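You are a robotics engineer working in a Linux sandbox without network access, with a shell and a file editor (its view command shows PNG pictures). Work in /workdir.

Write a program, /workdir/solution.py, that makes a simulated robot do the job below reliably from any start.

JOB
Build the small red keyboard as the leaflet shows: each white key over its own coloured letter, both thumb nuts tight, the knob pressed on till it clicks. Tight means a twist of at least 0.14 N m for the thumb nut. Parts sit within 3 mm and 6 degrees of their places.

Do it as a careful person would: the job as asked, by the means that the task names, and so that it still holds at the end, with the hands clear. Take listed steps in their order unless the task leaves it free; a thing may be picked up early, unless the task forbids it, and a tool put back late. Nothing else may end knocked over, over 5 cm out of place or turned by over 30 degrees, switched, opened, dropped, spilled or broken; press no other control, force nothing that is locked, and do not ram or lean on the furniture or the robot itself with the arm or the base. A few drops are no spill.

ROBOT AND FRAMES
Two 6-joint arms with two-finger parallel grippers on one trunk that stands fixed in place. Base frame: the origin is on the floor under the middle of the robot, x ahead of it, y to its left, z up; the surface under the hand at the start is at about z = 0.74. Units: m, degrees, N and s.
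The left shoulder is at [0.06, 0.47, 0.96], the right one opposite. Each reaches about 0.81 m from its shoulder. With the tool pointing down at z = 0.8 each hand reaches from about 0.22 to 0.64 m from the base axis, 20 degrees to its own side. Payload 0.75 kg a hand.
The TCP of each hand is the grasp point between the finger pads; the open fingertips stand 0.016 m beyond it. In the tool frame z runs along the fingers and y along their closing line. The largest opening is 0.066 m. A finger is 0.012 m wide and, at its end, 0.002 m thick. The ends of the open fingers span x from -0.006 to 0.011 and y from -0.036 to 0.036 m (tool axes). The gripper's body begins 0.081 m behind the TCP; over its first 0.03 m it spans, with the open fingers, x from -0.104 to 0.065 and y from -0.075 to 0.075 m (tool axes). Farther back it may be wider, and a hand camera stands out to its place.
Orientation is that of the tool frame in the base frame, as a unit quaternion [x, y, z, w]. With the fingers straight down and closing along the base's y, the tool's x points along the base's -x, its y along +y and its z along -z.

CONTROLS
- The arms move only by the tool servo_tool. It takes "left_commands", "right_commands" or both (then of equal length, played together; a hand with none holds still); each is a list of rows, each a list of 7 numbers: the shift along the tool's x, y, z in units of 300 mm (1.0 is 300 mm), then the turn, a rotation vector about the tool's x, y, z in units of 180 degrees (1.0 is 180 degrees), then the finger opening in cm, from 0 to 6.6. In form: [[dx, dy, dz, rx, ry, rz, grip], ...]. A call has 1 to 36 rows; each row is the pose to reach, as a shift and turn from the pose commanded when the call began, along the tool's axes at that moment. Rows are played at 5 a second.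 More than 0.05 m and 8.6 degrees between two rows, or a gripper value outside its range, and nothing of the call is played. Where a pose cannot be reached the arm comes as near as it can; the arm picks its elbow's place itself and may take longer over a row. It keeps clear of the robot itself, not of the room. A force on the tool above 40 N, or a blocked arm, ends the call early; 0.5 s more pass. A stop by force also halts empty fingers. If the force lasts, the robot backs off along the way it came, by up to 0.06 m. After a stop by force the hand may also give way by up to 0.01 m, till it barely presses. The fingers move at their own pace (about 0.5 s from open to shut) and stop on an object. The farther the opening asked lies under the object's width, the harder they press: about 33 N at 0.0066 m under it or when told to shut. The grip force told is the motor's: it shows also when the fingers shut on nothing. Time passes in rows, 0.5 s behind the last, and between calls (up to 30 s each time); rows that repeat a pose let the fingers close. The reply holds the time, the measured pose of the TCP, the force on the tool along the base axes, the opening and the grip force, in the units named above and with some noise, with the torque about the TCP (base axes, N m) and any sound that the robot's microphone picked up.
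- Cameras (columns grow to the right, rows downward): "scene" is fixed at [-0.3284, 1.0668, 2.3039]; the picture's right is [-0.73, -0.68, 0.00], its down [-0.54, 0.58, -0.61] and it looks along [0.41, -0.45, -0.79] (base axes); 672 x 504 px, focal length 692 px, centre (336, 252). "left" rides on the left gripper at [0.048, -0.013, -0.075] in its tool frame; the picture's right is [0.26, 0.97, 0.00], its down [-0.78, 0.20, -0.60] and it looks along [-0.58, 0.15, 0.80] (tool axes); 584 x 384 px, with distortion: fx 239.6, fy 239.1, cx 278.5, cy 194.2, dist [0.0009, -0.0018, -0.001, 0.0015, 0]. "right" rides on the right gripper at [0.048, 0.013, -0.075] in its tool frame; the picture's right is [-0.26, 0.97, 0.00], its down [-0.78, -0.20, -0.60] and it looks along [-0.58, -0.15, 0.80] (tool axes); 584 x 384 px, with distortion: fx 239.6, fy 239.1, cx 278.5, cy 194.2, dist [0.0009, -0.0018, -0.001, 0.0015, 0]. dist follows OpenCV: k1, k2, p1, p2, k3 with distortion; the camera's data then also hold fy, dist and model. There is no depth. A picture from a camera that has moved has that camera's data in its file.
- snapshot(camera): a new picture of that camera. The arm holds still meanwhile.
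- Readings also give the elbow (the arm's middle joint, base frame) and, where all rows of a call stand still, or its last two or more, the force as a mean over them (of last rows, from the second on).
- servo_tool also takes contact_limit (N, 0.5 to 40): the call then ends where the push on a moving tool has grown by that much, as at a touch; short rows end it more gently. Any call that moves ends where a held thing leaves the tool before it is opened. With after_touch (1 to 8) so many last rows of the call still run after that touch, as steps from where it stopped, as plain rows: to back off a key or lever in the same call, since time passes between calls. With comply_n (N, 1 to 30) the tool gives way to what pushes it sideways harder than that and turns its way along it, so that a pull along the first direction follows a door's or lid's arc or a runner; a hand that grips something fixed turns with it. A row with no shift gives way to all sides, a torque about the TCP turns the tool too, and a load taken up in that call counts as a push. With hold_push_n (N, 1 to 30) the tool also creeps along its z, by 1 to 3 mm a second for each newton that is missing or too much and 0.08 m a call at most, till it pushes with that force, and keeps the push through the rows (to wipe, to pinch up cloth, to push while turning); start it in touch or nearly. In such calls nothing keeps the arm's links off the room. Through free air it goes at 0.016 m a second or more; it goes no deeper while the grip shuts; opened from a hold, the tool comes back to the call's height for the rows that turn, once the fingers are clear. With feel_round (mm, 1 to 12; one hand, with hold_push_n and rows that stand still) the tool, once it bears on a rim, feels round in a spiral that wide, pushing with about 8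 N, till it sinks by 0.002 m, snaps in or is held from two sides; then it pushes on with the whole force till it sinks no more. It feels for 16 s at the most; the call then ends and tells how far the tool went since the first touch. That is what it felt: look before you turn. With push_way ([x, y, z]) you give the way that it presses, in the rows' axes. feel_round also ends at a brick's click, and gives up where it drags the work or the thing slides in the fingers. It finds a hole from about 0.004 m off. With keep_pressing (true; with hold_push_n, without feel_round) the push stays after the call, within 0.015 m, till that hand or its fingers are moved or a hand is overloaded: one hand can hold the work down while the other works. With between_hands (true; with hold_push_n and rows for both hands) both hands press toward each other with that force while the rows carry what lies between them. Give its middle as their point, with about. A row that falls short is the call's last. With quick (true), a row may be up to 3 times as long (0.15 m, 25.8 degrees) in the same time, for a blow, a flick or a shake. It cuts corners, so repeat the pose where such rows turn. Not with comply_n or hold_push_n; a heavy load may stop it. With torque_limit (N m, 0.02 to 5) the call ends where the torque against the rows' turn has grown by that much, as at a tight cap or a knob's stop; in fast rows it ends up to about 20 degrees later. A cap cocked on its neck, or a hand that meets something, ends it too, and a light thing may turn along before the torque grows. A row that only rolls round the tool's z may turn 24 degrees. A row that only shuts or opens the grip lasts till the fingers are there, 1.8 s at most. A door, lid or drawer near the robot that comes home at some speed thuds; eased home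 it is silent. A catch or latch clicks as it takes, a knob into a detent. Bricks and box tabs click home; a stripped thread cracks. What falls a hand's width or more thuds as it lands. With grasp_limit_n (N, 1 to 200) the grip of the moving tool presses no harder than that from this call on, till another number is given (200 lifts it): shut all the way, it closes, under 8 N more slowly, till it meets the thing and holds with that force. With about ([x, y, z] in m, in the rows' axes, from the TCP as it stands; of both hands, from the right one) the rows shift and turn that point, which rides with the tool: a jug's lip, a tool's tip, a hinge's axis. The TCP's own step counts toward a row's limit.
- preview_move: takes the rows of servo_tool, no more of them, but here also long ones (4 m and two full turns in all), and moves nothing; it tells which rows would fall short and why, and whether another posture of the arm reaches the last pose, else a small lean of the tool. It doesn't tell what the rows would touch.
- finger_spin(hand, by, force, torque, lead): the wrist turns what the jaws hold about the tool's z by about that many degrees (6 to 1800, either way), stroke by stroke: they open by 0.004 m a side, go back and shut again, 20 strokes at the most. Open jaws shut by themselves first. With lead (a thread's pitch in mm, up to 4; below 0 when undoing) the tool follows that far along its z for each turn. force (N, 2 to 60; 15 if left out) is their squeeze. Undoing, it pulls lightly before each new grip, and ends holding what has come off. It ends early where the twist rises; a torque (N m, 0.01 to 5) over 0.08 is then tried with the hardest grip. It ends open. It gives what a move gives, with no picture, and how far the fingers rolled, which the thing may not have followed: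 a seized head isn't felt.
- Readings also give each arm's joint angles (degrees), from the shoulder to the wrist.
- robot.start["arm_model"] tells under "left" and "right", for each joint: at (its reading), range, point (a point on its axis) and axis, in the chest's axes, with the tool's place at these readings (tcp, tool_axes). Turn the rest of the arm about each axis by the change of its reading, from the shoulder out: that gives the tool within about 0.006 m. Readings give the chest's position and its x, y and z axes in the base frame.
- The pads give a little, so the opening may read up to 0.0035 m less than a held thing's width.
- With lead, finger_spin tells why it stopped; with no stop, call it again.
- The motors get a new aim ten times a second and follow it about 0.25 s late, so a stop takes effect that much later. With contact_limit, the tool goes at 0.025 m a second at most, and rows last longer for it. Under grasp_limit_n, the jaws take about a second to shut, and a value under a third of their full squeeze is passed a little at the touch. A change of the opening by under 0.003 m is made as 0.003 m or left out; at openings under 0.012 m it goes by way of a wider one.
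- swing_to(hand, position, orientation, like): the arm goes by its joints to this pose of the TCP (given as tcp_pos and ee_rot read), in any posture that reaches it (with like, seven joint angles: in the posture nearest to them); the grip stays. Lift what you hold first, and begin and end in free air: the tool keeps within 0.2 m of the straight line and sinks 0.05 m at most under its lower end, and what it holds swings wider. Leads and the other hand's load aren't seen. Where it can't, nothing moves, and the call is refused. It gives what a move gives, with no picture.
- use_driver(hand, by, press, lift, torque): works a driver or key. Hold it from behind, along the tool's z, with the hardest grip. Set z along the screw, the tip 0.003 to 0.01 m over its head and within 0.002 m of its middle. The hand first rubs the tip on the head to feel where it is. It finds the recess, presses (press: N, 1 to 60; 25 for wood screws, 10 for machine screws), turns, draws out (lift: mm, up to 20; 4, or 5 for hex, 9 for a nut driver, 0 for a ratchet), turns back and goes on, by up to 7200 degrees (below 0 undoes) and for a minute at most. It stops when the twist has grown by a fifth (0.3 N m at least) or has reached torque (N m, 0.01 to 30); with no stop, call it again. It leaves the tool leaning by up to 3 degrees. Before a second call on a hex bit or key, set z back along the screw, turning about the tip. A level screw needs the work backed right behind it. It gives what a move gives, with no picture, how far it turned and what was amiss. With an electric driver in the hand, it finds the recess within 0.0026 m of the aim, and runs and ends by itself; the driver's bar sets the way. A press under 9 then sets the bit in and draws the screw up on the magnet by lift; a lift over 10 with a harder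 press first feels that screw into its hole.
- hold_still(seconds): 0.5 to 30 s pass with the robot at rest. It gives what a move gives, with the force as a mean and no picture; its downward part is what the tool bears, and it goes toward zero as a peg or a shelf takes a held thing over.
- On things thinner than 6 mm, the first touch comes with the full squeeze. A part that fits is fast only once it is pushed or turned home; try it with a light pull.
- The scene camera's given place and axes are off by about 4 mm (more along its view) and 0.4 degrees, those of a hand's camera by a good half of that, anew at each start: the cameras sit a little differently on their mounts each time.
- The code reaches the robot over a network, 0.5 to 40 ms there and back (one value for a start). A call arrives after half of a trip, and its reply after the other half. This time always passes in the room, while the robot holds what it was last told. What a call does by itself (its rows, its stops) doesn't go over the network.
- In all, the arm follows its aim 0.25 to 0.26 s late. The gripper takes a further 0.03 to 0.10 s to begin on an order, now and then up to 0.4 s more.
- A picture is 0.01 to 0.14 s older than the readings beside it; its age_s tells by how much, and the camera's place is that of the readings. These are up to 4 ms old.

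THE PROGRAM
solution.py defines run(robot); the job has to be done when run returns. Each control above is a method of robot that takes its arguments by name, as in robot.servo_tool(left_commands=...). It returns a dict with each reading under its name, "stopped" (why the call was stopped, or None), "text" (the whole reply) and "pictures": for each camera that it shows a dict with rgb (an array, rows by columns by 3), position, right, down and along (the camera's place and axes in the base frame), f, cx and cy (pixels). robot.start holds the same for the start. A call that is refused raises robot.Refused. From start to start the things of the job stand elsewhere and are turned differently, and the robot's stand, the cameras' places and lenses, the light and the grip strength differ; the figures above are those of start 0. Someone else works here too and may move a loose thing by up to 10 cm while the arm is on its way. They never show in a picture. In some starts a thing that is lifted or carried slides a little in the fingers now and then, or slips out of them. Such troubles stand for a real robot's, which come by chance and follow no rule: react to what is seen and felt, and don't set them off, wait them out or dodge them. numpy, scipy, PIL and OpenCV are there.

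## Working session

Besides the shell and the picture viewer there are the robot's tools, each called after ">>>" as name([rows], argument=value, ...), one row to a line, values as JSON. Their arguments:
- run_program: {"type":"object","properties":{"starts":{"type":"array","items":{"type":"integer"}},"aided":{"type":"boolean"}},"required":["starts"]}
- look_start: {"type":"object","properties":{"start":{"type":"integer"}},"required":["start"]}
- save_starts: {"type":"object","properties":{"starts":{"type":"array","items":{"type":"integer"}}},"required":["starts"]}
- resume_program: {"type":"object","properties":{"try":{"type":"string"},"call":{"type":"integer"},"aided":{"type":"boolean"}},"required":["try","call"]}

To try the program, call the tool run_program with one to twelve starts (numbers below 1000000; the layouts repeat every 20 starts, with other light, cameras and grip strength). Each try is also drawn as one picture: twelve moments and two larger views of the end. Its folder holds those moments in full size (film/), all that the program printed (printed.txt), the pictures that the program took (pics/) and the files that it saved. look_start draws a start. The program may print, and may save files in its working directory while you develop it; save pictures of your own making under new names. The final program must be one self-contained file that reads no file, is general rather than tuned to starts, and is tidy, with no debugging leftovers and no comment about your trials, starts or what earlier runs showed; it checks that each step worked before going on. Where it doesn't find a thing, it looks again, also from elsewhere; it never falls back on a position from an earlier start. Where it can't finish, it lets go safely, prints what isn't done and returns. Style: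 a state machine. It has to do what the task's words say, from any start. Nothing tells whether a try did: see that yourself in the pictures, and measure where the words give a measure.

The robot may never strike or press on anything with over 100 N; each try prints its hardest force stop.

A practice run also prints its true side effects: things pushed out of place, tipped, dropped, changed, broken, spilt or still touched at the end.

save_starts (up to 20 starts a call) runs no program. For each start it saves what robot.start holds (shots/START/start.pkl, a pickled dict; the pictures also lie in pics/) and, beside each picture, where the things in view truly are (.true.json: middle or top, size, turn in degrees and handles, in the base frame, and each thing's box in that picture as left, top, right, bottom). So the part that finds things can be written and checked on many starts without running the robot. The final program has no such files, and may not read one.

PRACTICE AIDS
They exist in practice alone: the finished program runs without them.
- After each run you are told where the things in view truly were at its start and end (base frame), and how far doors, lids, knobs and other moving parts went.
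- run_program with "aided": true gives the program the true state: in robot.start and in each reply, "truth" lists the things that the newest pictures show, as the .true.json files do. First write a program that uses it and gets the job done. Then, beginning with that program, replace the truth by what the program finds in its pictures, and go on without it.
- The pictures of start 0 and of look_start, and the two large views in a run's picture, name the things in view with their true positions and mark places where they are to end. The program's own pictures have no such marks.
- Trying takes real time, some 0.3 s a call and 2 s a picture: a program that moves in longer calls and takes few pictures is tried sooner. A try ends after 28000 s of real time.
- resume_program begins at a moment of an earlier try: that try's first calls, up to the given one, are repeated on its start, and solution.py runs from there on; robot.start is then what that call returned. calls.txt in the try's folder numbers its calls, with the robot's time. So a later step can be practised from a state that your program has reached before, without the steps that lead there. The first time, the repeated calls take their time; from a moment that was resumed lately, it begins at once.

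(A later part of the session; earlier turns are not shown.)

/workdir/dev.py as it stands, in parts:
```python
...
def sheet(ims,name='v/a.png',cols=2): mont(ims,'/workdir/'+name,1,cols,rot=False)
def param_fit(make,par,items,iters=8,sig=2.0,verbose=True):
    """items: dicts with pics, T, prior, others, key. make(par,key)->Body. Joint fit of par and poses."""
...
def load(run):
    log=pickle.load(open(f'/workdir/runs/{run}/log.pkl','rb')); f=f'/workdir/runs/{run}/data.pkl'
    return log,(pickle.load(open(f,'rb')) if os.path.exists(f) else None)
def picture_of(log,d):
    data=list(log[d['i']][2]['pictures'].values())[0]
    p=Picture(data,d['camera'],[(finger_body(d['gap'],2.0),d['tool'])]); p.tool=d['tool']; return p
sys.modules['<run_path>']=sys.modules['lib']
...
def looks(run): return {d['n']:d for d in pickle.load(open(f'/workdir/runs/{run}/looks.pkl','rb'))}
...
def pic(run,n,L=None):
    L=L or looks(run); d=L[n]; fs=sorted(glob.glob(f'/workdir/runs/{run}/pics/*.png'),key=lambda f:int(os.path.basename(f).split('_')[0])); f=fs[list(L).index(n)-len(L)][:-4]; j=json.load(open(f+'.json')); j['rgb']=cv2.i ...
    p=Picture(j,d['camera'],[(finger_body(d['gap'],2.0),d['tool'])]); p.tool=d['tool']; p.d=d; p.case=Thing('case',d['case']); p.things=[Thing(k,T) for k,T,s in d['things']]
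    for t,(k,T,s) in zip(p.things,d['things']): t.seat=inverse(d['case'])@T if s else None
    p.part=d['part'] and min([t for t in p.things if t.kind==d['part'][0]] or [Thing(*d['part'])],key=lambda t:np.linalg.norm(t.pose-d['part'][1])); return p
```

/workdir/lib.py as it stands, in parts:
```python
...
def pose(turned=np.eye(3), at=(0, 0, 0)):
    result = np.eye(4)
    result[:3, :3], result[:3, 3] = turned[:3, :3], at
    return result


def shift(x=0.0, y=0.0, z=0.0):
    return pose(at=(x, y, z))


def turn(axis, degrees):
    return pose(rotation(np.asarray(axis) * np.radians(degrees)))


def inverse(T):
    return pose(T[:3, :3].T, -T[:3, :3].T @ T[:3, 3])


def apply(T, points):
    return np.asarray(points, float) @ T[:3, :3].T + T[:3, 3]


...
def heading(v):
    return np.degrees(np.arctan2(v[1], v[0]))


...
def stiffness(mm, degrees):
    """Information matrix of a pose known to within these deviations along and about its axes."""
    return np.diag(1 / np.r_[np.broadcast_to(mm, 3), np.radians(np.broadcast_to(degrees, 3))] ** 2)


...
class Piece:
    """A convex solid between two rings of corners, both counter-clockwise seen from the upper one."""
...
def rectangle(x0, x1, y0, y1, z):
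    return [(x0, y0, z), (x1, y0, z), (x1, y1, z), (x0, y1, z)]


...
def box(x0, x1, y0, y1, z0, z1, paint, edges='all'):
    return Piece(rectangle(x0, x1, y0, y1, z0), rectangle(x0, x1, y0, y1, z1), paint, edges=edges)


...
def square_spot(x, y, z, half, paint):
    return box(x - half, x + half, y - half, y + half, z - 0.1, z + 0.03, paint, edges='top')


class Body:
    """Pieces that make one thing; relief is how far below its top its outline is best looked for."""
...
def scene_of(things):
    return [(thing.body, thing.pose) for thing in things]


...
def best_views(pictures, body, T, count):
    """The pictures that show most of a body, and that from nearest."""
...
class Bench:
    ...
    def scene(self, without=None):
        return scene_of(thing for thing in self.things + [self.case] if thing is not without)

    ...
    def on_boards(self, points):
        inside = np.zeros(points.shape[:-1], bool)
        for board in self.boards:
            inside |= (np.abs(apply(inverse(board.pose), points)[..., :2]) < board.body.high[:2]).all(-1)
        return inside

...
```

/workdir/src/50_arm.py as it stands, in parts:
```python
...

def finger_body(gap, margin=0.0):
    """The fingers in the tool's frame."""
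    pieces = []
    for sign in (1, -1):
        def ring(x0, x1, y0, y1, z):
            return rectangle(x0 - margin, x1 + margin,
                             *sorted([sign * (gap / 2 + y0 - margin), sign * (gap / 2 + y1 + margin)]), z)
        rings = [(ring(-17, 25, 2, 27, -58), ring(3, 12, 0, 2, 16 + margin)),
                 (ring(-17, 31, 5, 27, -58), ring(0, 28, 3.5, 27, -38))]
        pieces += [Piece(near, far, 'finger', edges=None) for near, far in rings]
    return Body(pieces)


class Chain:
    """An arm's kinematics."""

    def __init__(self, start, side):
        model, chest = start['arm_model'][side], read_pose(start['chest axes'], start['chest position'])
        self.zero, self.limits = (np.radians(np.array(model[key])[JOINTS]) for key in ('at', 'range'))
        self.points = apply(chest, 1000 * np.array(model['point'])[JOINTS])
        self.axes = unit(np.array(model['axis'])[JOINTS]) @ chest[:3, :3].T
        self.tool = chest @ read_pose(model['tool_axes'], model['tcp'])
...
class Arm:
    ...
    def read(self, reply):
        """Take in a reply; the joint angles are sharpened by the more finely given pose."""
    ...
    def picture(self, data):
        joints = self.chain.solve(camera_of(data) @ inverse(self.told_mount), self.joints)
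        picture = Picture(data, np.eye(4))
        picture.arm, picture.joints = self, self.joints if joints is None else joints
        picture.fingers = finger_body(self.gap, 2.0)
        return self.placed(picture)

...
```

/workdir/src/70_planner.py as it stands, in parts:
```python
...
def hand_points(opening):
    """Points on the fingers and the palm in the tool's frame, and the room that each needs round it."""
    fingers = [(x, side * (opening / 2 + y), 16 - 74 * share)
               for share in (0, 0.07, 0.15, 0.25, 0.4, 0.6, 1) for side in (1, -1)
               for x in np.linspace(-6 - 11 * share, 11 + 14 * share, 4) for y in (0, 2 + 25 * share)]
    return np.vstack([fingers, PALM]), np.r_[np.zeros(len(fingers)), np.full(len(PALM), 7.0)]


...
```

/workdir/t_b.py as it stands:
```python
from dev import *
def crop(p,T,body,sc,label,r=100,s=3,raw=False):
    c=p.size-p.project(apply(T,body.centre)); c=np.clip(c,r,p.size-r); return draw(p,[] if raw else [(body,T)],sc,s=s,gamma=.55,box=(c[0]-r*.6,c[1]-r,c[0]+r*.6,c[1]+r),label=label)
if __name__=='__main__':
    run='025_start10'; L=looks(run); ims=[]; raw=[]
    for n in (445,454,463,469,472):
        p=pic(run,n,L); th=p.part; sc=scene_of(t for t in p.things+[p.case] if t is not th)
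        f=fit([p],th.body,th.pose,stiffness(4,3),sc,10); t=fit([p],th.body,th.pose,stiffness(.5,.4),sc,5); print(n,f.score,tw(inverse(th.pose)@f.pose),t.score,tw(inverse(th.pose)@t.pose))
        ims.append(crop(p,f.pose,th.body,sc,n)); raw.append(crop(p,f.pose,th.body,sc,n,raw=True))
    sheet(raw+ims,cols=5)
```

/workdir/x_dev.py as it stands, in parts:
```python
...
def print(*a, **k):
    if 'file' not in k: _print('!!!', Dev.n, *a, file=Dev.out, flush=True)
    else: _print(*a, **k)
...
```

View /workdir/v/a.png

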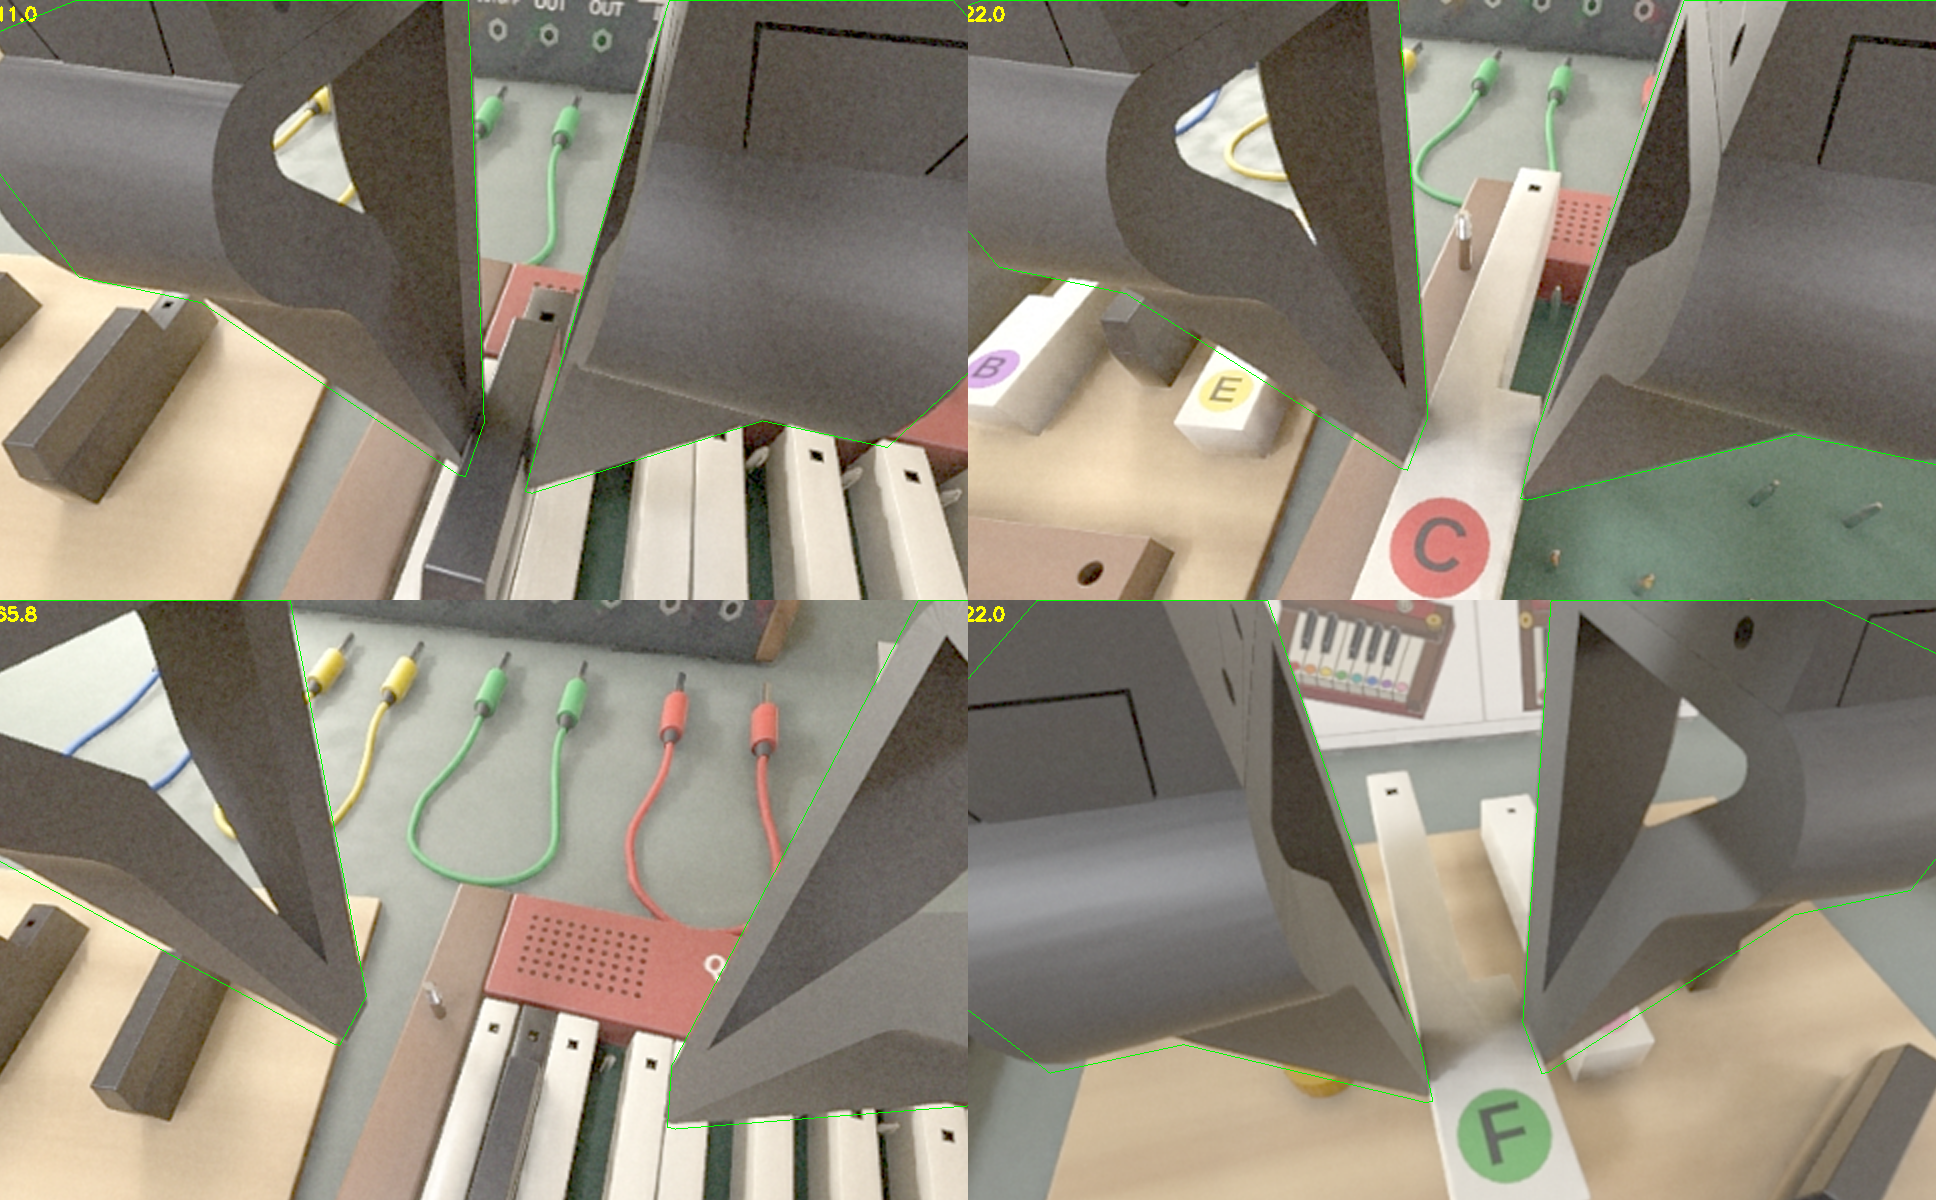

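```bash
cd /workdir && python - <<'E'
s=open('src/50_arm.py').read()
a=s.index('def finger_body'); b=s.index('class Chain')
s=s[:a]+'''def finger_body(gap):
    """The fingers in the tool's frame, as the hand's camera sees them."""
    def ring(corners, z, side):
        return [(x, side * (gap / 2 + y), z) for x, y in corners[::side]]

    blade = [(-31, 8), (16, 6.5), (24.5, 34), (-31, 34)], -58, [(-3.5, 0.2), (10, 0.2), (10, 2.3), (-3.5, 2.3)], 16.3
    knuckle = [(0, 8), (24, 8), (24, 31), (0, 31)], -58, [(0, 8), (25, 8), (25, 31), (0, 31)], -41
    return Body([Piece(ring(*part[:2], side), ring(*part[2:], side), 'finger', edges=None)
                 for part, side in product((blade, knuckle), (1, -1))])


'''+s[b:]
s=s.replace("finger_body(self.gap, 2.0)","finger_body(self.gap)")
open('src/50_arm.py','w').write(s)
s=open('src/70_planner.py').read()
s=s.replace("np.linspace(-6 - 11 * share, 11 + 14 * share, 4) for y in (0, 2 + 25 * share)","np.linspace(-6 - 25 * share, 11 + 13 * share, 4) for y in (0, 2 + 31 * share)")
open('src/70_planner.py','w').write(s)
s=open('dev.py').read(); s=s.replace("finger_body(d['gap'],2.0)","finger_body(d['gap'])"); open('dev.py','w').write(s)
E
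cat > t_b2.py <<'E'
from t_b import *
def mk(p,key=0):
    return Body([box(-p['w'],p['w'],-p['l'],p['l'],0,p['h0'],'ebony'),square_spot(0,p['hy'],p['h0'],p['hs'],'hole'),
      Piece(rectangle(-p['w'],p['w'],-p['l'],p['s0'],p['h0']),rectangle(-p['t'],p['t'],p['f'],p['s1'],p['h']),'ebony')],relief=3)
P0=dict(w=5.85,l=42.5,h0=20,hy=31.5,hs=1.9,s0=19.5,s1=19.5,t=5.2,f=-37.3,h=31)
if __name__=='__main__':
  items=[]
  for n in range(8,20):
    B0,A,_=pickle.load(open(f'/tmp/ref{n}.pkl','rb')); B=pickle.load(open(f'/tmp/bench{n}.pkl','rb'))
    for th in B.things:
        if th.kind=='black' and th.pose[2,2]>.998 and B.on_boards(th.middle):
            T=shift(*th.pose[:2,3],746)@turn(Z,heading(th.pose[:3,0])); arm=B0.arms[int(apply(inverse(B.case.pose),th.middle)[0]>0)]
            items.append(dict(pics=best_views([p for p in A if p.arm is arm],th.body,T,4),T=T,prior=stiffness([2,2,1],[.3,.3,2]),others=B.scene(th),key=0))
  print(len(items))
  for t in (5.2,4.4): param_fit(mk,{**P0,'t':t},[dict(it) for it in items[::2]],iters=7)
  near=[]
  for run in ('025_start10','025_start11'):
    L=looks(run)
    for n,d in L.items():
        if d['part'] and d['part'][0]=='black' and d['state'] in('inspect','pick','align'):
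            p=pic(run,n,L); th=p.part
            if d['state']!='align' and th.pose[2,3]>750: continue
            if d['state']=='align' and n>465: continue
            T=th.pose if d['state']=='align' else shift(*th.pose[:2,3],746)@turn(Z,heading(th.pose[:3,0]))
            near.append(dict(pics=[p],T=T,prior=stiffness([2,2,.7],[.5,.5,2]),others=scene_of(t for t in p.things+[p.case] if t is not th),key=0,n=n))
  print([it['n'] for it in near]); q=param_fit(mk,{**P0,'t':4.6},near,iters=10)
  sheet([crop(it['pics'][0],it['T'],mk(q),it['others'],it['n'],r=120,s=2.5) for it in near[:10]],cols=5)
E
python t_b2.py
```

```text
51
w=5.30(0.01) l=42.31(0.02) h0=19.28(0.07) hy=31.55(0.05) hs=1.88(0.03) s0=19.05(0.10) s1=18.77(0.06) t=5.02(0.01) f=-37.37(0.05) h=30.32(0.06)
scores [0.79 0.72 0.73 0.75 0.71 0.72 0.74 0.74 0.74 0.76 0.75 0.76 0.73 0.74 0.7  0.77 0.74 0.76 0.72 0.77 0.72 0.78 0.7  0.73 0.75 0.75]
w=5.30(0.01) l=42.31(0.02) h0=19.29(0.07) hy=31.55(0.05) hs=1.88(0.03) s0=19.04(0.10) s1=18.76(0.06) t=5.02(0.01) f=-37.36(0.05) h=30.33(0.07)
scores [0.79 0.72 0.73 0.75 0.71 0.71 0.74 0.74 0.74 0.76 0.75 0.76 0.73 0.74 0.7  0.77 0.74 0.76 0.72 0.77 0.72 0.78 0.7  0.73 0.75 0.75]
[441, 445, 454, 411, 415, 426, 457, 476, 480]
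w=5.87(0.05) l=43.52(0.20) h0=16.28(0.50) hy=32.75(0.19) hs=2.01(0.08) s0=20.05(1.53) s1=19.15(0.36) t=5.32(0.03) f=-37.64(0.21) h=28.62(0.57)
scores [0.81 0.81 0.78 0.84 0.79 0.77 0.61 0.84 0.78]
```

View /workdir/v/a.png

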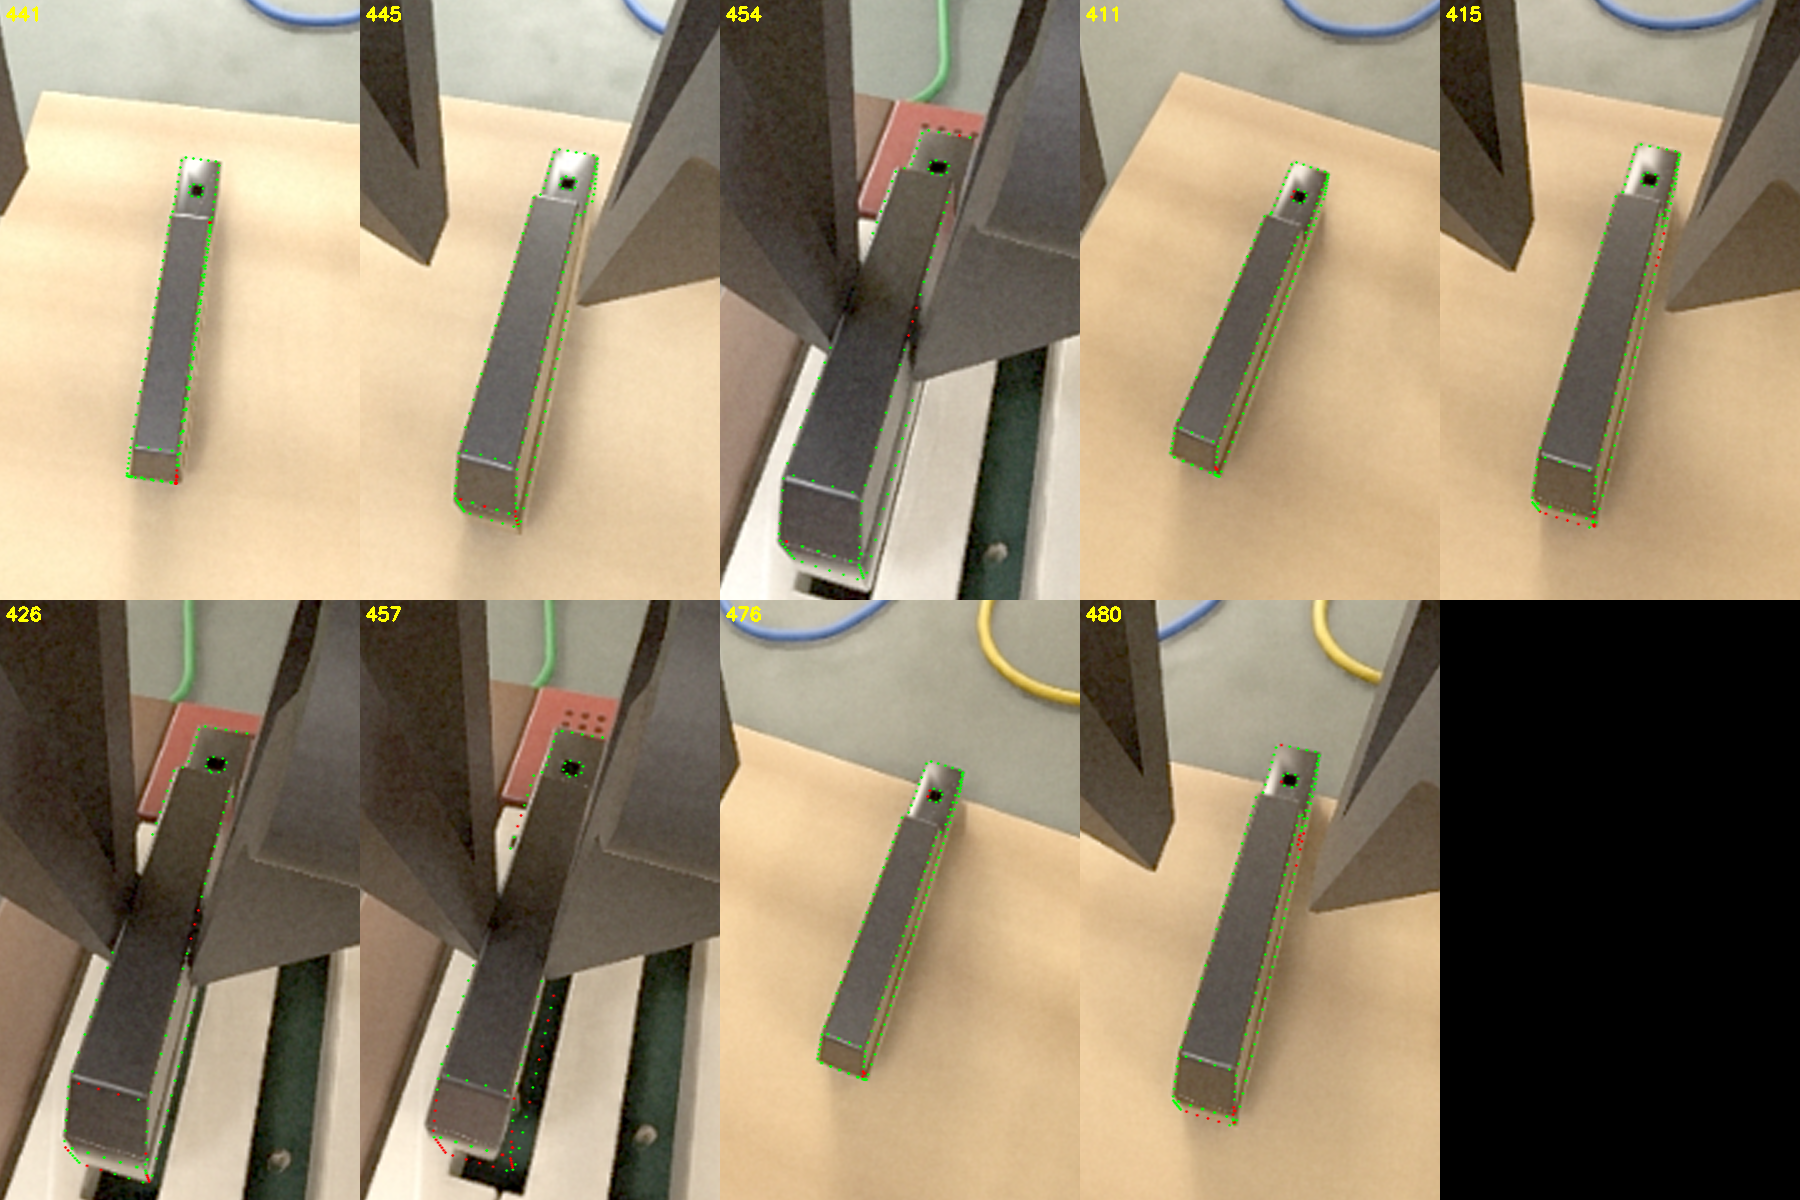

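```bash
cd /workdir; ls; wc -l src/*.py x_dev.py; cat mkd.sh
```

```text
arm0.py
arm_old.py
ba.py
base0.py
cal0.py
casefit.pkl
casefit2.pkl
dev.py
fing0.py
frame.pkl
keyfit.pkl
kin0.py
lay.py
lib.py
mk.sh
mkd.sh
mont.py
o2.py
o3.py
ortho.py
pics
rec.py
runs
sfm.py
sfm_obs.pkl
sfm_res.pkl
sh.py
shots
sight.pkl
solution.py
src
start0
t_b.py
t_b2.py
t_board.py
t_built.py
t_cal.py
t_cal2.py
t_cal3.py
t_cal4.py
t_cal5.py
t_cal6.py
t_case.py
t_case2.py
t_col.py
t_det.py
t_ease.py
t_exp.py
t_f.py
t_f2.py
t_find.py
t_id.py
t_keys.py
t_lag.py
t_m2.py
t_m3.py
t_mos.py
t_nd.py
t_plan.py
t_plan2.py
t_r.py
t_rc.py
t_ref.py
t_res.py
t_rough.py
t_show.py
t_st.py
t_v.py
t_v2.py
t_v3.py
t_v4.py
up.py
v
x_common.py
x_dev.py
x_fine.py
x_id.py
x_keys.py
x_nut1.py
x_nut2.py
x_nut3.py
x_nut4.py
x_survey.py
   97 src/10_geometry.py
  125 src/20_shapes.py
   94 src/25_parts.py
  178 src/40_vision.py
  105 src/45_search.py
  135 src/47_detect.py
  256 src/50_arm.py
   45 src/55_calibration.py
  187 src/60_bench.py
  195 src/70_planner.py
  381 src/80_builder.py
   86 x_dev.py
 1884 total
#!/bin/bash
# development build; optional argument: a saved state to resume from
cd /workdir; R=None; [ -n "$1" ] && R="'$1'"; (cat src/[0-9]*.py; sed "s#RESUME_PATH#$R#" x_dev.py) > solution.py; python -c "import ast;ast.parse(open('solution.py').read())"
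```

```bash
cd /workdir; cat src/10_geometry.py src/20_shapes.py src/25_parts.py
```

```text
from collections import Counter
from itertools import product

import cv2
import numpy as np
from scipy import ndimage
from scipy.optimize import least_squares
from scipy.spatial import ConvexHull
from scipy.spatial.transform import Rotation

# ---------------------------------------------------------------------------
# Geometry. Lengths are in mm; a pose is a 4 x 4 matrix.
# ---------------------------------------------------------------------------

X, Y, Z = np.eye(3)


def unit(v):
    return v / np.maximum(np.linalg.norm(v, axis=-1, keepdims=True), 1e-12)


def rotation(vector):
    return cv2.Rodrigues(np.asarray(vector, float))[0]


def rotation_vector(matrix):
    return Rotation.from_matrix(matrix[:3, :3]).as_rotvec()


def pose(turned=np.eye(3), at=(0, 0, 0)):
    result = np.eye(4)
    result[:3, :3], result[:3, 3] = turned[:3, :3], at
    return result


def shift(x=0.0, y=0.0, z=0.0):
    return pose(at=(x, y, z))


def turn(axis, degrees):
    return pose(rotation(np.asarray(axis) * np.radians(degrees)))


def inverse(T):
    return pose(T[:3, :3].T, -T[:3, :3].T @ T[:3, 3])


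def apply(T, points):
    return np.asarray(points, float) @ T[:3, :3].T + T[:3, 3]


def apply_each(poses, points):
    return np.asarray(points, float) @ poses[:, :3, :3].swapaxes(1, 2) + poses[:, None, :3, 3]


def from_twist(twist):
    return pose(rotation(twist[3:]), twist[:3])


def to_twist(T):
    return np.r_[T[:3, 3], rotation_vector(T)]


def degrees_between(a, b):
    return np.degrees(np.arccos(np.clip(unit(a) @ unit(b), -1, 1)))


def heading(v):
    return np.degrees(np.arctan2(v[1], v[0]))


def wrapped(degrees):
    return (degrees + 180) % 360 - 180


def apart(A, B):
    """Distance and angle between two poses."""
    twist = to_twist(inverse(A) @ B)
    return np.linalg.norm(twist[:3]), np.degrees(np.linalg.norm(twist[3:]))


def between(A, B, share):
    return A @ from_twist(share * to_twist(inverse(A) @ B))


def carried(information, T):
    """Information on a pose, as it bears on a frame that rides with it at T."""
    R = T[:3, :3]
    adjoint = np.block([[R, np.cross(T[:3, 3], R.T).T], [np.zeros((3, 3)), R]])
    return adjoint.T @ information @ adjoint


def stiffness(mm, degrees):
    """Information matrix of a pose known to within these deviations along and about its axes."""
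    return np.diag(1 / np.r_[np.broadcast_to(mm, 3), np.radians(np.broadcast_to(degrees, 3))] ** 2)


# ---------------------------------------------------------------------------
# Shapes: bodies made of convex pieces, with points along their edges.
# ---------------------------------------------------------------------------

PAINTS = {
    'table': (85, 85, 68), 'board': (150, 110, 65), 'finger': (45, 42, 40), 'hole': (20, 16, 12), 'ivory': (205, 190, 165),
    'ebony': (38, 33, 29), 'sheen': (110, 82, 55), 'walnut': (105, 66, 42), 'lacquer': (135, 40, 30), 'felt': (42, 62, 42),
    'brass': (135, 90, 18), 'steel': (110, 95, 80),
    'C': (170, 40, 36), 'D': (205, 100, 36), 'E': (220, 170, 45), 'F': (75, 140, 55),
    'G': (45, 140, 125), 'A': (55, 85, 150), 'B': (125, 65, 135), "C'": (205, 115, 125),
}
PAINT_INDEX = {name: i for i, name in enumerate(PAINTS)}
PAINT_COLOURS = np.array(list(PAINTS.values()), float)
GLOSS = np.array([80.0 * (name in ('ebony', 'brass')) for name in PAINTS])
EDGE_SPACING = 2.5


class Piece:
    """A convex solid between two rings of corners, both counter-clockwise seen from the upper one."""

    def __init__(self, lower, upper, paint, round_=False, edges='all'):
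        self.lower, self.upper = np.asarray(lower, float), np.asarray(upper, float)
        self.paint, self.round, self.edges = paint, round_, edges
        self.corners = np.vstack([self.lower, self.upper])
        planes = ConvexHull(self.corners).equations
        self.planes = planes[np.unique(planes.round(4) + 0.0, axis=0, return_index=True)[1]]
        self.middle = self.corners.mean(0)
        self.radius = np.linalg.norm(self.corners - self.middle, axis=1).max()

    def moved(self, T):
        return Piece(apply(T, self.lower), apply(T, self.upper), self.paint, self.round, self.edges)

    def edge_points(self):
        """Rows of point, direction, the normals of both faces, whether it shows only as outline, length, size."""
        if self.edges is None:
            return []
        low, up = self.lower, self.upper
        next_low, next_up = np.roll(low, -1, 0), np.roll(up, -1, 0)
        sides = unit(np.cross(next_up - low, up - next_low))
        top, bottom = unit(np.cross(up, next_up).sum(0)), -unit(np.cross(low, next_low).sum(0))
        lines = []
        for i, side in enumerate(sides):
            lines.append((up[i], next_up[i], top, side if self.edges == 'all' else top, False))
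            if self.edges == 'all':
                lines += [(low[i], next_low[i], bottom, side, False), (low[i], up[i], sides[i - 1], side, self.round)]
        rows = []
        for a, b, one, other, outline in lines:
            length = np.linalg.norm(b - a)
            count = int(length / EDGE_SPACING + 0.73) or 1
            rows += [np.r_[a + (b - a) * (k + 0.5) / count, (b - a) / length, one, other, outline, length / count,
                           self.radius] for k in range(count)]
        return rows


def rectangle(x0, x1, y0, y1, z):
    return [(x0, y0, z), (x1, y0, z), (x1, y1, z), (x0, y1, z)]


def circle(x, y, z, radius, sides):
    angles = np.arange(sides) * 2 * np.pi / sides
    radius = radius / np.cos(np.pi / sides)
    return np.c_[x + radius * np.cos(angles), y + radius * np.sin(angles), np.full(sides, z)]


def box(x0, x1, y0, y1, z0, z1, paint, edges='all'):
    return Piece(rectangle(x0, x1, y0, y1, z0), rectangle(x0, x1, y0, y1, z1), paint, edges=edges)


def cone(x, y, z0, z1, r0, r1, paint, sides=24):
    return Piece(circle(x, y, z0, r0, sides), circle(x, y, z1, r1, sides), paint, round_=True)


def spot(x, y, z, radius, paint, sides=20):
    """A flat round mark on a level face."""
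    return Piece(circle(x, y, z - 0.1, radius, sides), circle(x, y, z + 0.03, radius, sides), paint, edges='top')


def square_spot(x, y, z, half, paint):
    return box(x - half, x + half, y - half, y + half, z - 0.1, z + 0.03, paint, edges='top')


class Body:
    """Pieces that make one thing; relief is how far below its top its outline is best looked for."""

    def __init__(self, pieces, relief=2.0):
        self.pieces, self.relief, self.paint = pieces, relief, pieces[0].paint
        rows = np.array([row for piece in self.pieces for row in piece.edge_points()]).reshape(-1, 15)
        self.points, self.directions = rows[:, 0:3], rows[:, 3:6]
        self.normals = rows[:, 6:12].reshape(-1, 2, 3)
        self.outline, self.lengths, self.tiny = rows[:, 12] > 0, rows[:, 13], rows[:, 14] < 2
        self.corners = np.vstack([piece.corners for piece in self.pieces])
        self.low, self.high = self.corners.min(0), self.corners.max(0)
        self.centre = (self.low + self.high) / 2
        self.core = self.points - 3.5 * unit(self.normals.sum(1))
        self.middles = np.array([piece.middle for piece in self.pieces])
        self.radii = np.array([piece.radius for piece in self.pieces])

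    def depth_inside(self, points):
        """How deep points (in the body's frame) lie in it; negative outside."""
        return np.max([-(points @ p.planes[:, :3].T + p.planes[:, 3]).max(1) for p in self.pieces], axis=0)


def cast(origin, rays, scene):
    """Follow unit rays into a list of (body, pose). Gives distance, paint, normal and the body's index."""
    distance, paint = np.full(len(rays), np.inf), np.zeros(len(rays), int)
    normal, owner = np.zeros((len(rays), 3)), np.full(len(rays), -1)
    for index, (body, T) in enumerate(scene):
        start, ways = apply(inverse(T), origin), rays @ T[:3, :3]
        offsets = body.middles - start
        near = (offsets ** 2).sum(1)[:, None] - (offsets @ ways.T) ** 2 < body.radii[:, None] ** 2
        for piece, chosen in zip(body.pieces, near):
            chosen = np.flatnonzero(chosen)
            if not len(chosen):
                continue
            slope = ways[chosen] @ piece.planes[:, :3].T + 1e-12
            reach = -(piece.planes[:, :3] @ start + piece.planes[:, 3]) / slope
            entering = np.where(slope < 0, reach, -np.inf)
            face, entry = entering.argmax(1), entering.max(1)
            hit = (entry > 0) & (entry < np.where(slope > 0, reach, np.inf).min(1)) & (entry < distance[chosen])
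            chosen = chosen[hit]
            distance[chosen], paint[chosen], owner[chosen] = entry[hit], PAINT_INDEX[piece.paint], index
            normal[chosen] = piece.planes[face[hit], :3] @ T[:3, :3].T
    return distance, paint, normal, owner


# ---------------------------------------------------------------------------
# The kit. In the case's frame x runs along the key row, y to the rear and z up
# from the table. A part's frame has the same axes when the part is in place.
# ---------------------------------------------------------------------------

TABLE, BOARD = 740.0, 6.0
BED, DECK = 15.5, 35.7
PIN_ROW, STUD_SPAN, SHAFT = 36.5, 108.0, (50.0, 75.5)
NOTES = ('C', 'D', 'E', 'F', 'G', 'A', 'B', "C'")
WHITE_PLACES = dict(zip(NOTES, (np.arange(8) - 3.5) * 23.5))
BLACK_PLACES = (-73.1, -44.4, -2.6, 23.5, 49.6)
HEAD = 11.1
TAILS = {'C': (-HEAD, 1.8), 'D': (-7.1, 7.1), 'E': (-1.8, HEAD), 'F': (-HEAD, 1.8),
         'G': (-7.1, 4.45), 'A': (-4.45, 7.1), 'B': (-1.8, HEAD), "C'": (-HEAD, HEAD)}


def case_body():
    pieces = [box(-119.5, 119.5, -97.2, 97.2, 0, 15.1, 'lacquer', edges=None),
              box(-95.2, 95.2, -89.5, 49.5, 14, BED, 'felt', edges=None),
              box(-95.25, 95.25, -97.2, -89.5, 14, 21, 'lacquer'),
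              box(-95.25, 95.25, 49.5, 97.1, 14, DECK, 'lacquer'),
              box(-119.15, -95.25, -97.2, 96.3, 15.1, DECK, 'walnut'),
              box(95.25, 119.15, -97.2, 96.3, 15.1, DECK, 'walnut'),
              cone(*SHAFT, 39, 48.2, 2.9, 2.9, 'steel', 12),
              Piece(circle(0, 0, DECK, 5.45, 6), circle(0, 0, 39, 5.45, 6), 'steel').moved(shift(*SHAFT) @ turn(Z, 30))]
    pieces += [cone(x, PIN_ROW, DECK, 57.5, 2.4, 2.4, 'steel', 12) for x in (-STUD_SPAN, STUD_SPAN)]
    pieces += [spot(x, -73.6, BED, 8.6, note) for note, x in WHITE_PLACES.items()]
    pieces += [spot(-84.1 + 5.02 * i, 61.35 + 5.02 * j, 35.9, 1.2, 'hole', 6) for i in range(10) for j in range(6)]
    return Body(pieces, relief=28)


def white_key_body(note):
    left, right = TAILS[note]
    return Body([box(-HEAD, HEAD, -67.5, -19.5, 0, 20, 'ivory'), box(left, right, -19.5, 67.5, 0, 20, 'ivory'),
                 spot(0, -53.5, 20, 8.5, note), square_spot((left + right) / 2, 56.5, 20, 1.9, 'hole')])


def black_key_body():
    return Body([box(-5.85, 5.85, -42.5, 42.5, 0, 20, 'ebony'), square_spot(0, 31.5, 20, 1.9, 'hole'),
                 Piece(rectangle(-5.85, 5.85, -42.5, 19.5, 20), rectangle(-5.2, 5.2, -37.3, 19.5, 31), 'ebony')], relief=3)


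def rail_body():
    return Body([box(-11, 11, -119, 119, 0, 14, 'walnut')]
                + [spot(0, y, 14, 3.1, 'hole', 12) for y in (-STUD_SPAN, STUD_SPAN)])


def nut_body():
    return Body([cone(0, 0, 3.1, 13, 11.4, 11.4, 'brass'), cone(0, 0, 0, 3.1, 4.7, 4.7, 'brass', 12),
                 spot(0, 0, 13, 2.45, 'hole', 12)], relief=4)


def knob_body():
    return Body([cone(0, 0, 2, 19.6, 10.4, 9.5, 'ivory'), cone(0, 0, 0, 2, 12.9, 12.9, 'ivory')], relief=7)


BODIES = {'case': case_body(), 'board': Body([box(-145, 145, -102.2, 102.2, 1, BOARD, 'board')], relief=0),
          'black': black_key_body(), 'rail': rail_body(), 'nut': nut_body(), 'knob': knob_body(),
          **{note: white_key_body(note) for note in NOTES}}

ROUND = ('nut', 'knob')


class Thing:
    """Something on the table, and where it is believed to be; a built-in part has a seat in the case."""

    def __init__(self, kind, T):
        self.kind, self.pose, self.seat = kind, T, None

    @property
    def body(self):
        return BODIES[self.kind]

    @property
    def middle(self):
        return apply(self.pose, self.body.centre)

    @property
    def top(self):
        return apply(self.pose, self.body.corners)[:, 2].max()

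    def overlaps(self, other):
        return any(a.body.depth_inside(apply(inverse(a.pose) @ b.pose, b.body.core)).max() > 0
                   for a, b in ((self, other), (other, self)))


def scene_of(things):
    return [(thing.body, thing.pose) for thing in things]


def levelled(T):
    return shift(*T[:2, 3], TABLE) @ turn(Z, heading(T[:3, 0]))
```

```bash
cd /workdir; cat src/40_vision.py
```

```text
# ---------------------------------------------------------------------------
# Vision: a body's pose is fitted to the edges that a picture shows.
# ---------------------------------------------------------------------------

OPPONENT = np.array([[0.33, 0.33, 0.33], [0.7, -0.7, 0.0], [0.4, 0.4, -0.8]])
PROFILE_STEP = 0.5
SCATTER = np.vstack([np.zeros(6), np.random.default_rng(0).normal(size=(47, 6))])


def tone(rgb):
    """Log brightness, redness and yellowness; their differences depend little on light and colour cast."""
    return np.log(np.maximum(rgb, 0) + 12.0) @ OPPONENT.T


class Picture:
    """A picture with its camera's pose and the things that hide a part of it."""

    def __init__(self, data, camera, hidden=()):
        self.rgb = np.asarray(data['rgb'], np.float32)
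        self.size = np.array(self.rgb.shape[1::-1])
        self.focal = np.array([data['f'], data.get('fy', data['f'])], float)
        self.centre = np.array([data['cx'], data['cy']], float)
        self.distortion = np.array(data.get('dist', np.zeros(5)), float)
        self.camera, self.hidden, self.mask = camera, list(hidden), None

    @property
    def eye(self):
        return self.camera[:3, 3]

    def bent(self, flat):
        k1, k2, p1, p2, k3 = self.distortion
        x, y = np.clip(flat[..., 0], -2, 2), np.clip(flat[..., 1], -2, 2)
        r2 = x * x + y * y
        radial = r2 * (k1 + r2 * (k2 + r2 * k3))
        return np.stack([x * radial + 2 * p1 * x * y + p2 * (r2 + 2 * x * x),
                         y * radial + 2 * p2 * x * y + p1 * (r2 + 2 * y * y)], -1)

    def project(self, points):
        local = (points - self.eye) @ self.camera[:3, :3]
        flat = local[..., :2] / np.maximum(local[..., 2:], 1e-3)
        return (flat + self.bent(flat)) * self.focal + self.centre

    def rays(self, pixels):
        flat = (pixels - self.centre) / self.focal
        flat = flat - self.bent(flat)
        return unit(np.concatenate([flat, np.ones_like(flat[..., :1])], -1) @ self.camera[:3, :3].T)

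    def inside(self, pixels, margin=3):
        return ((pixels > margin) & (pixels < self.size - 1 - margin)).all(-1)

    def drawn(self, pixels, scene):
        """What a two-dimensional array of pixels should show; glossy black mirrors the ground at a slant."""
        rays = self.rays(pixels).reshape(-1, 3)
        distance, paint, normal, owner = cast(self.eye, rays, list(scene) + self.hidden)
        slanting = (paint == PAINT_INDEX['ebony']) & (normal[:, 2] < 0.5) & ((normal * rays).sum(1) > -0.5)
        paint = np.where(slanting, PAINT_INDEX['sheen'], paint)
        return [a.reshape(pixels.shape[:2] + a.shape[1:]) for a in (distance, paint, normal, owner)]

    def clear(self):
        """At a quarter of the size: 1 where the hand leaves the view free."""
        if self.mask is None:
            pixels = 4.0 * np.stack(np.meshgrid(*map(np.arange, self.size // 4)), -1)
            self.mask = np.float32(self.drawn(pixels, [])[3] < 0)
        return self.mask

    def colours(self, pixels, image=None):
        """Colours at a two-dimensional array of pixels."""
        return cv2.remap(self.rgb if image is None else image, pixels.astype(np.float32), None,
                         cv2.INTER_CUBIC, borderMode=cv2.BORDER_REPLICATE)


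class Edges:
    """The points on a body's edges that should show in a picture, and the edges seen near each of them."""

    def __init__(self, picture, body, T, others, reach):
        self.picture = picture
        self.choose(body, T, others, reach)
        if len(self.points):
            self.search(reach)

    def choose(self, body, T, others, reach):
        picture = self.picture
        points = apply(T, body.points)
        sight = points - picture.eye
        facing = np.einsum('nkj,nj->nk', body.normals @ T[:3, :3].T, sight) < 0
        pixels = picture.project(points)
        along = (picture.project(points + 0.1 * body.directions @ T[:3, :3].T) - pixels) / 0.1
        distinct = ~body.tiny | (reach <= np.maximum(3, 3 * picture.focal[0] / np.linalg.norm(sight, axis=1)))
        showing = np.where(body.outline, facing.sum(1) == 1, facing.any(1)) & distinct
        index = np.flatnonzero(showing & picture.inside(pixels))
        across = unit(along[index])[:, ::-1] * (1, -1)
        probes = pixels[index, None] + np.array([0, -1.3, 1.3, -4, 4])[:, None] * across[:, None]
        distance, paint, normal, owner = picture.drawn(probes, [(body, T)] + list(others))
        own_distance = np.linalg.norm(sight[index], axis=1)
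        covered = (owner > 0) & (distance < own_distance[:, None] - 3)
        same_paint = paint[:, 1] == paint[:, 2]
        folded = (normal[:, 1] * normal[:, 2]).sum(1) < 0.9
        keep = ((distance[:, 0] > own_distance - 1) & ~covered.any(1) & (~same_paint | folded)
                & (owner[:, 1:3] == 0).any(1))
        self.index = index[keep]
        self.points, self.pixels, self.across = body.points[self.index], pixels[self.index], across[keep]
        self.paints, self.rising = paint[keep, 1:3], normal[keep, 1:3, 2:].clip(0)
        spacing = np.linalg.norm(along[self.index], axis=1) * body.lengths[self.index]
        self.weight = np.minimum(1, spacing / 4) * np.where(same_paint[keep], 0.25, 1.0)

    def search(self, reach):
        steps = np.arange(-reach - 4, reach + 4.1, PROFILE_STEP)
        line = self.pixels[:, None] + steps[:, None] * self.across[:, None]
        beside = self.across[:, None, ::-1] * (1, -1)
        profile = np.mean([self.picture.colours(line + k * beside) for k in (-1, 0, 1)], axis=0)
        slope = ndimage.gaussian_filter1d(profile, 1.4, axis=1, order=1, mode='nearest') / PROFILE_STEP
        size = np.linalg.norm(slope, axis=2)
        sharp = slope - 0.8 * ndimage.gaussian_filter1d(profile, 5, axis=1, order=1, mode='nearest') / PROFILE_STEP
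        change = (sharp / (ndimage.gaussian_filter1d(profile, 3, axis=1) + 20)) @ OPPONENT.T
        likeness = 0
        bare = self.paints[..., None] == 0
        for ground, glare in product(('table', 'board'), (0, 1)):
            colours = PAINT_COLOURS[self.paints] * (0.6 + 0.4 * self.rising) + glare * GLOSS[self.paints, None] * self.rising
            contrast = np.diff(tone(np.where(bare, 0.85 * np.array(PAINTS[ground]), colours)), axis=1)
            agreement = np.clip(0.4 + (unit(change) * unit(contrast)).sum(2), 0.05, 1)
            agreement = np.where(np.linalg.norm(contrast, axis=2) > 0.3, agreement, 0.7)
            likeness = np.maximum(likeness, agreement * (1 - 0.4 * glare))
        strength = (change ** 2).sum(2)
        strength = likeness * strength / (strength + 0.035 ** 2)
        before, here, after = size[:, :-2], size[:, 1:-1], size[:, 2:]
        peak = (here > before) & (here >= after) & (np.abs(steps[1:-1]) <= reach)
        peak &= here > 0.4 * ndimage.maximum_filter1d(size, 11, axis=1)[:, 1:-1]
        strength = np.where(peak & self.picture.inside(line[:, 1:-1], 1), strength[:, 1:-1], 0)
        place = steps[1:-1] + PROFILE_STEP * np.clip(0.5 * (before - after) / (before + after - 2 * here - 1e-9), -1, 1)
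        best = np.argsort(-strength, axis=1)[:, :4]
        self.places, self.strengths = np.take_along_axis(place, best, 1), np.take_along_axis(strength, best, 1)

    def jacobian(self, T):
        """Pixels across each edge for a twist of the body in its own frame."""
        to_camera = inverse(self.picture.camera) @ T
        local = apply(to_camera, self.points)
        scaled = self.across * self.picture.focal / local[:, 2:]
        gradient = np.c_[scaled, -(scaled * local[:, :2]).sum(1) / local[:, 2]] @ to_camera[:3, :3]
        return np.c_[gradient, np.cross(self.points, gradient)]


class Fit:
    """A fitted pose; score is the share of the expected edges that were found, extent their amount."""

    def __init__(self, T, information=np.zeros((6, 6)), score=0.0, extent=0.0):
        self.pose, self.information, self.score, self.extent = T, information, score, extent


def attraction(off, strengths, spread):
    """For each point: how far off its likely edge lies (pixels), and how sure that edge is."""
    chance = strengths * np.exp(-0.5 * (off / spread) ** 2)
    total = chance.sum(-1)
    return (chance * off).sum(-1) / (total + 1e-12), total / (total + 0.15)


def fit(pictures, body, guess, prior, others=(), reach=10):
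    """Fit a body's pose within reach pixels of a guess; prior is the information on its lying there."""
    T = guess
    for reach, draws in ((reach, SCATTER), (5, SCATTER[:16]), (3, SCATTER[:1])):
        views = [view for view in (Edges(picture, body, T, others, reach) for picture in pictures) if len(view.points)]
        if not views:
            return Fit(guess)
        J, weight, places, strengths = map(np.concatenate, zip(*(
            (view.jacobian(T), view.weight, view.places, view.strengths) for view in views)))
        squares, strayed = (J[:, :, None] * J[:, None]).reshape(-1, 36), to_twist(inverse(guess) @ T)
        leeway = prior + (weight @ squares).reshape(6, 6) / weight.sum() / (reach / 3) ** 2
        twists = draws @ np.linalg.inv(np.linalg.cholesky(leeway))
        for spread in np.geomspace(max(reach / 4, 1), 0.8, 9):
            miss, sure = attraction(places - (twists @ J.T)[..., None], strengths, spread)
            trust = weight * sure / (0.5 + 0.5 * spread) ** 2
            information = (trust @ squares).reshape(-1, 6, 6)
            pull = (trust * miss) @ J - (twists + strayed) @ prior
            twists = twists + np.linalg.solve(information + prior, pull[..., None])[..., 0]
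        best = np.argmax(sure @ weight - 0.5 * ((twists + strayed) @ prior * (twists + strayed)).sum(1))
        T = T @ from_twist(twists[best])
    return Fit(T, information[best], sure[best] @ weight / weight.sum(), weight.sum())
```

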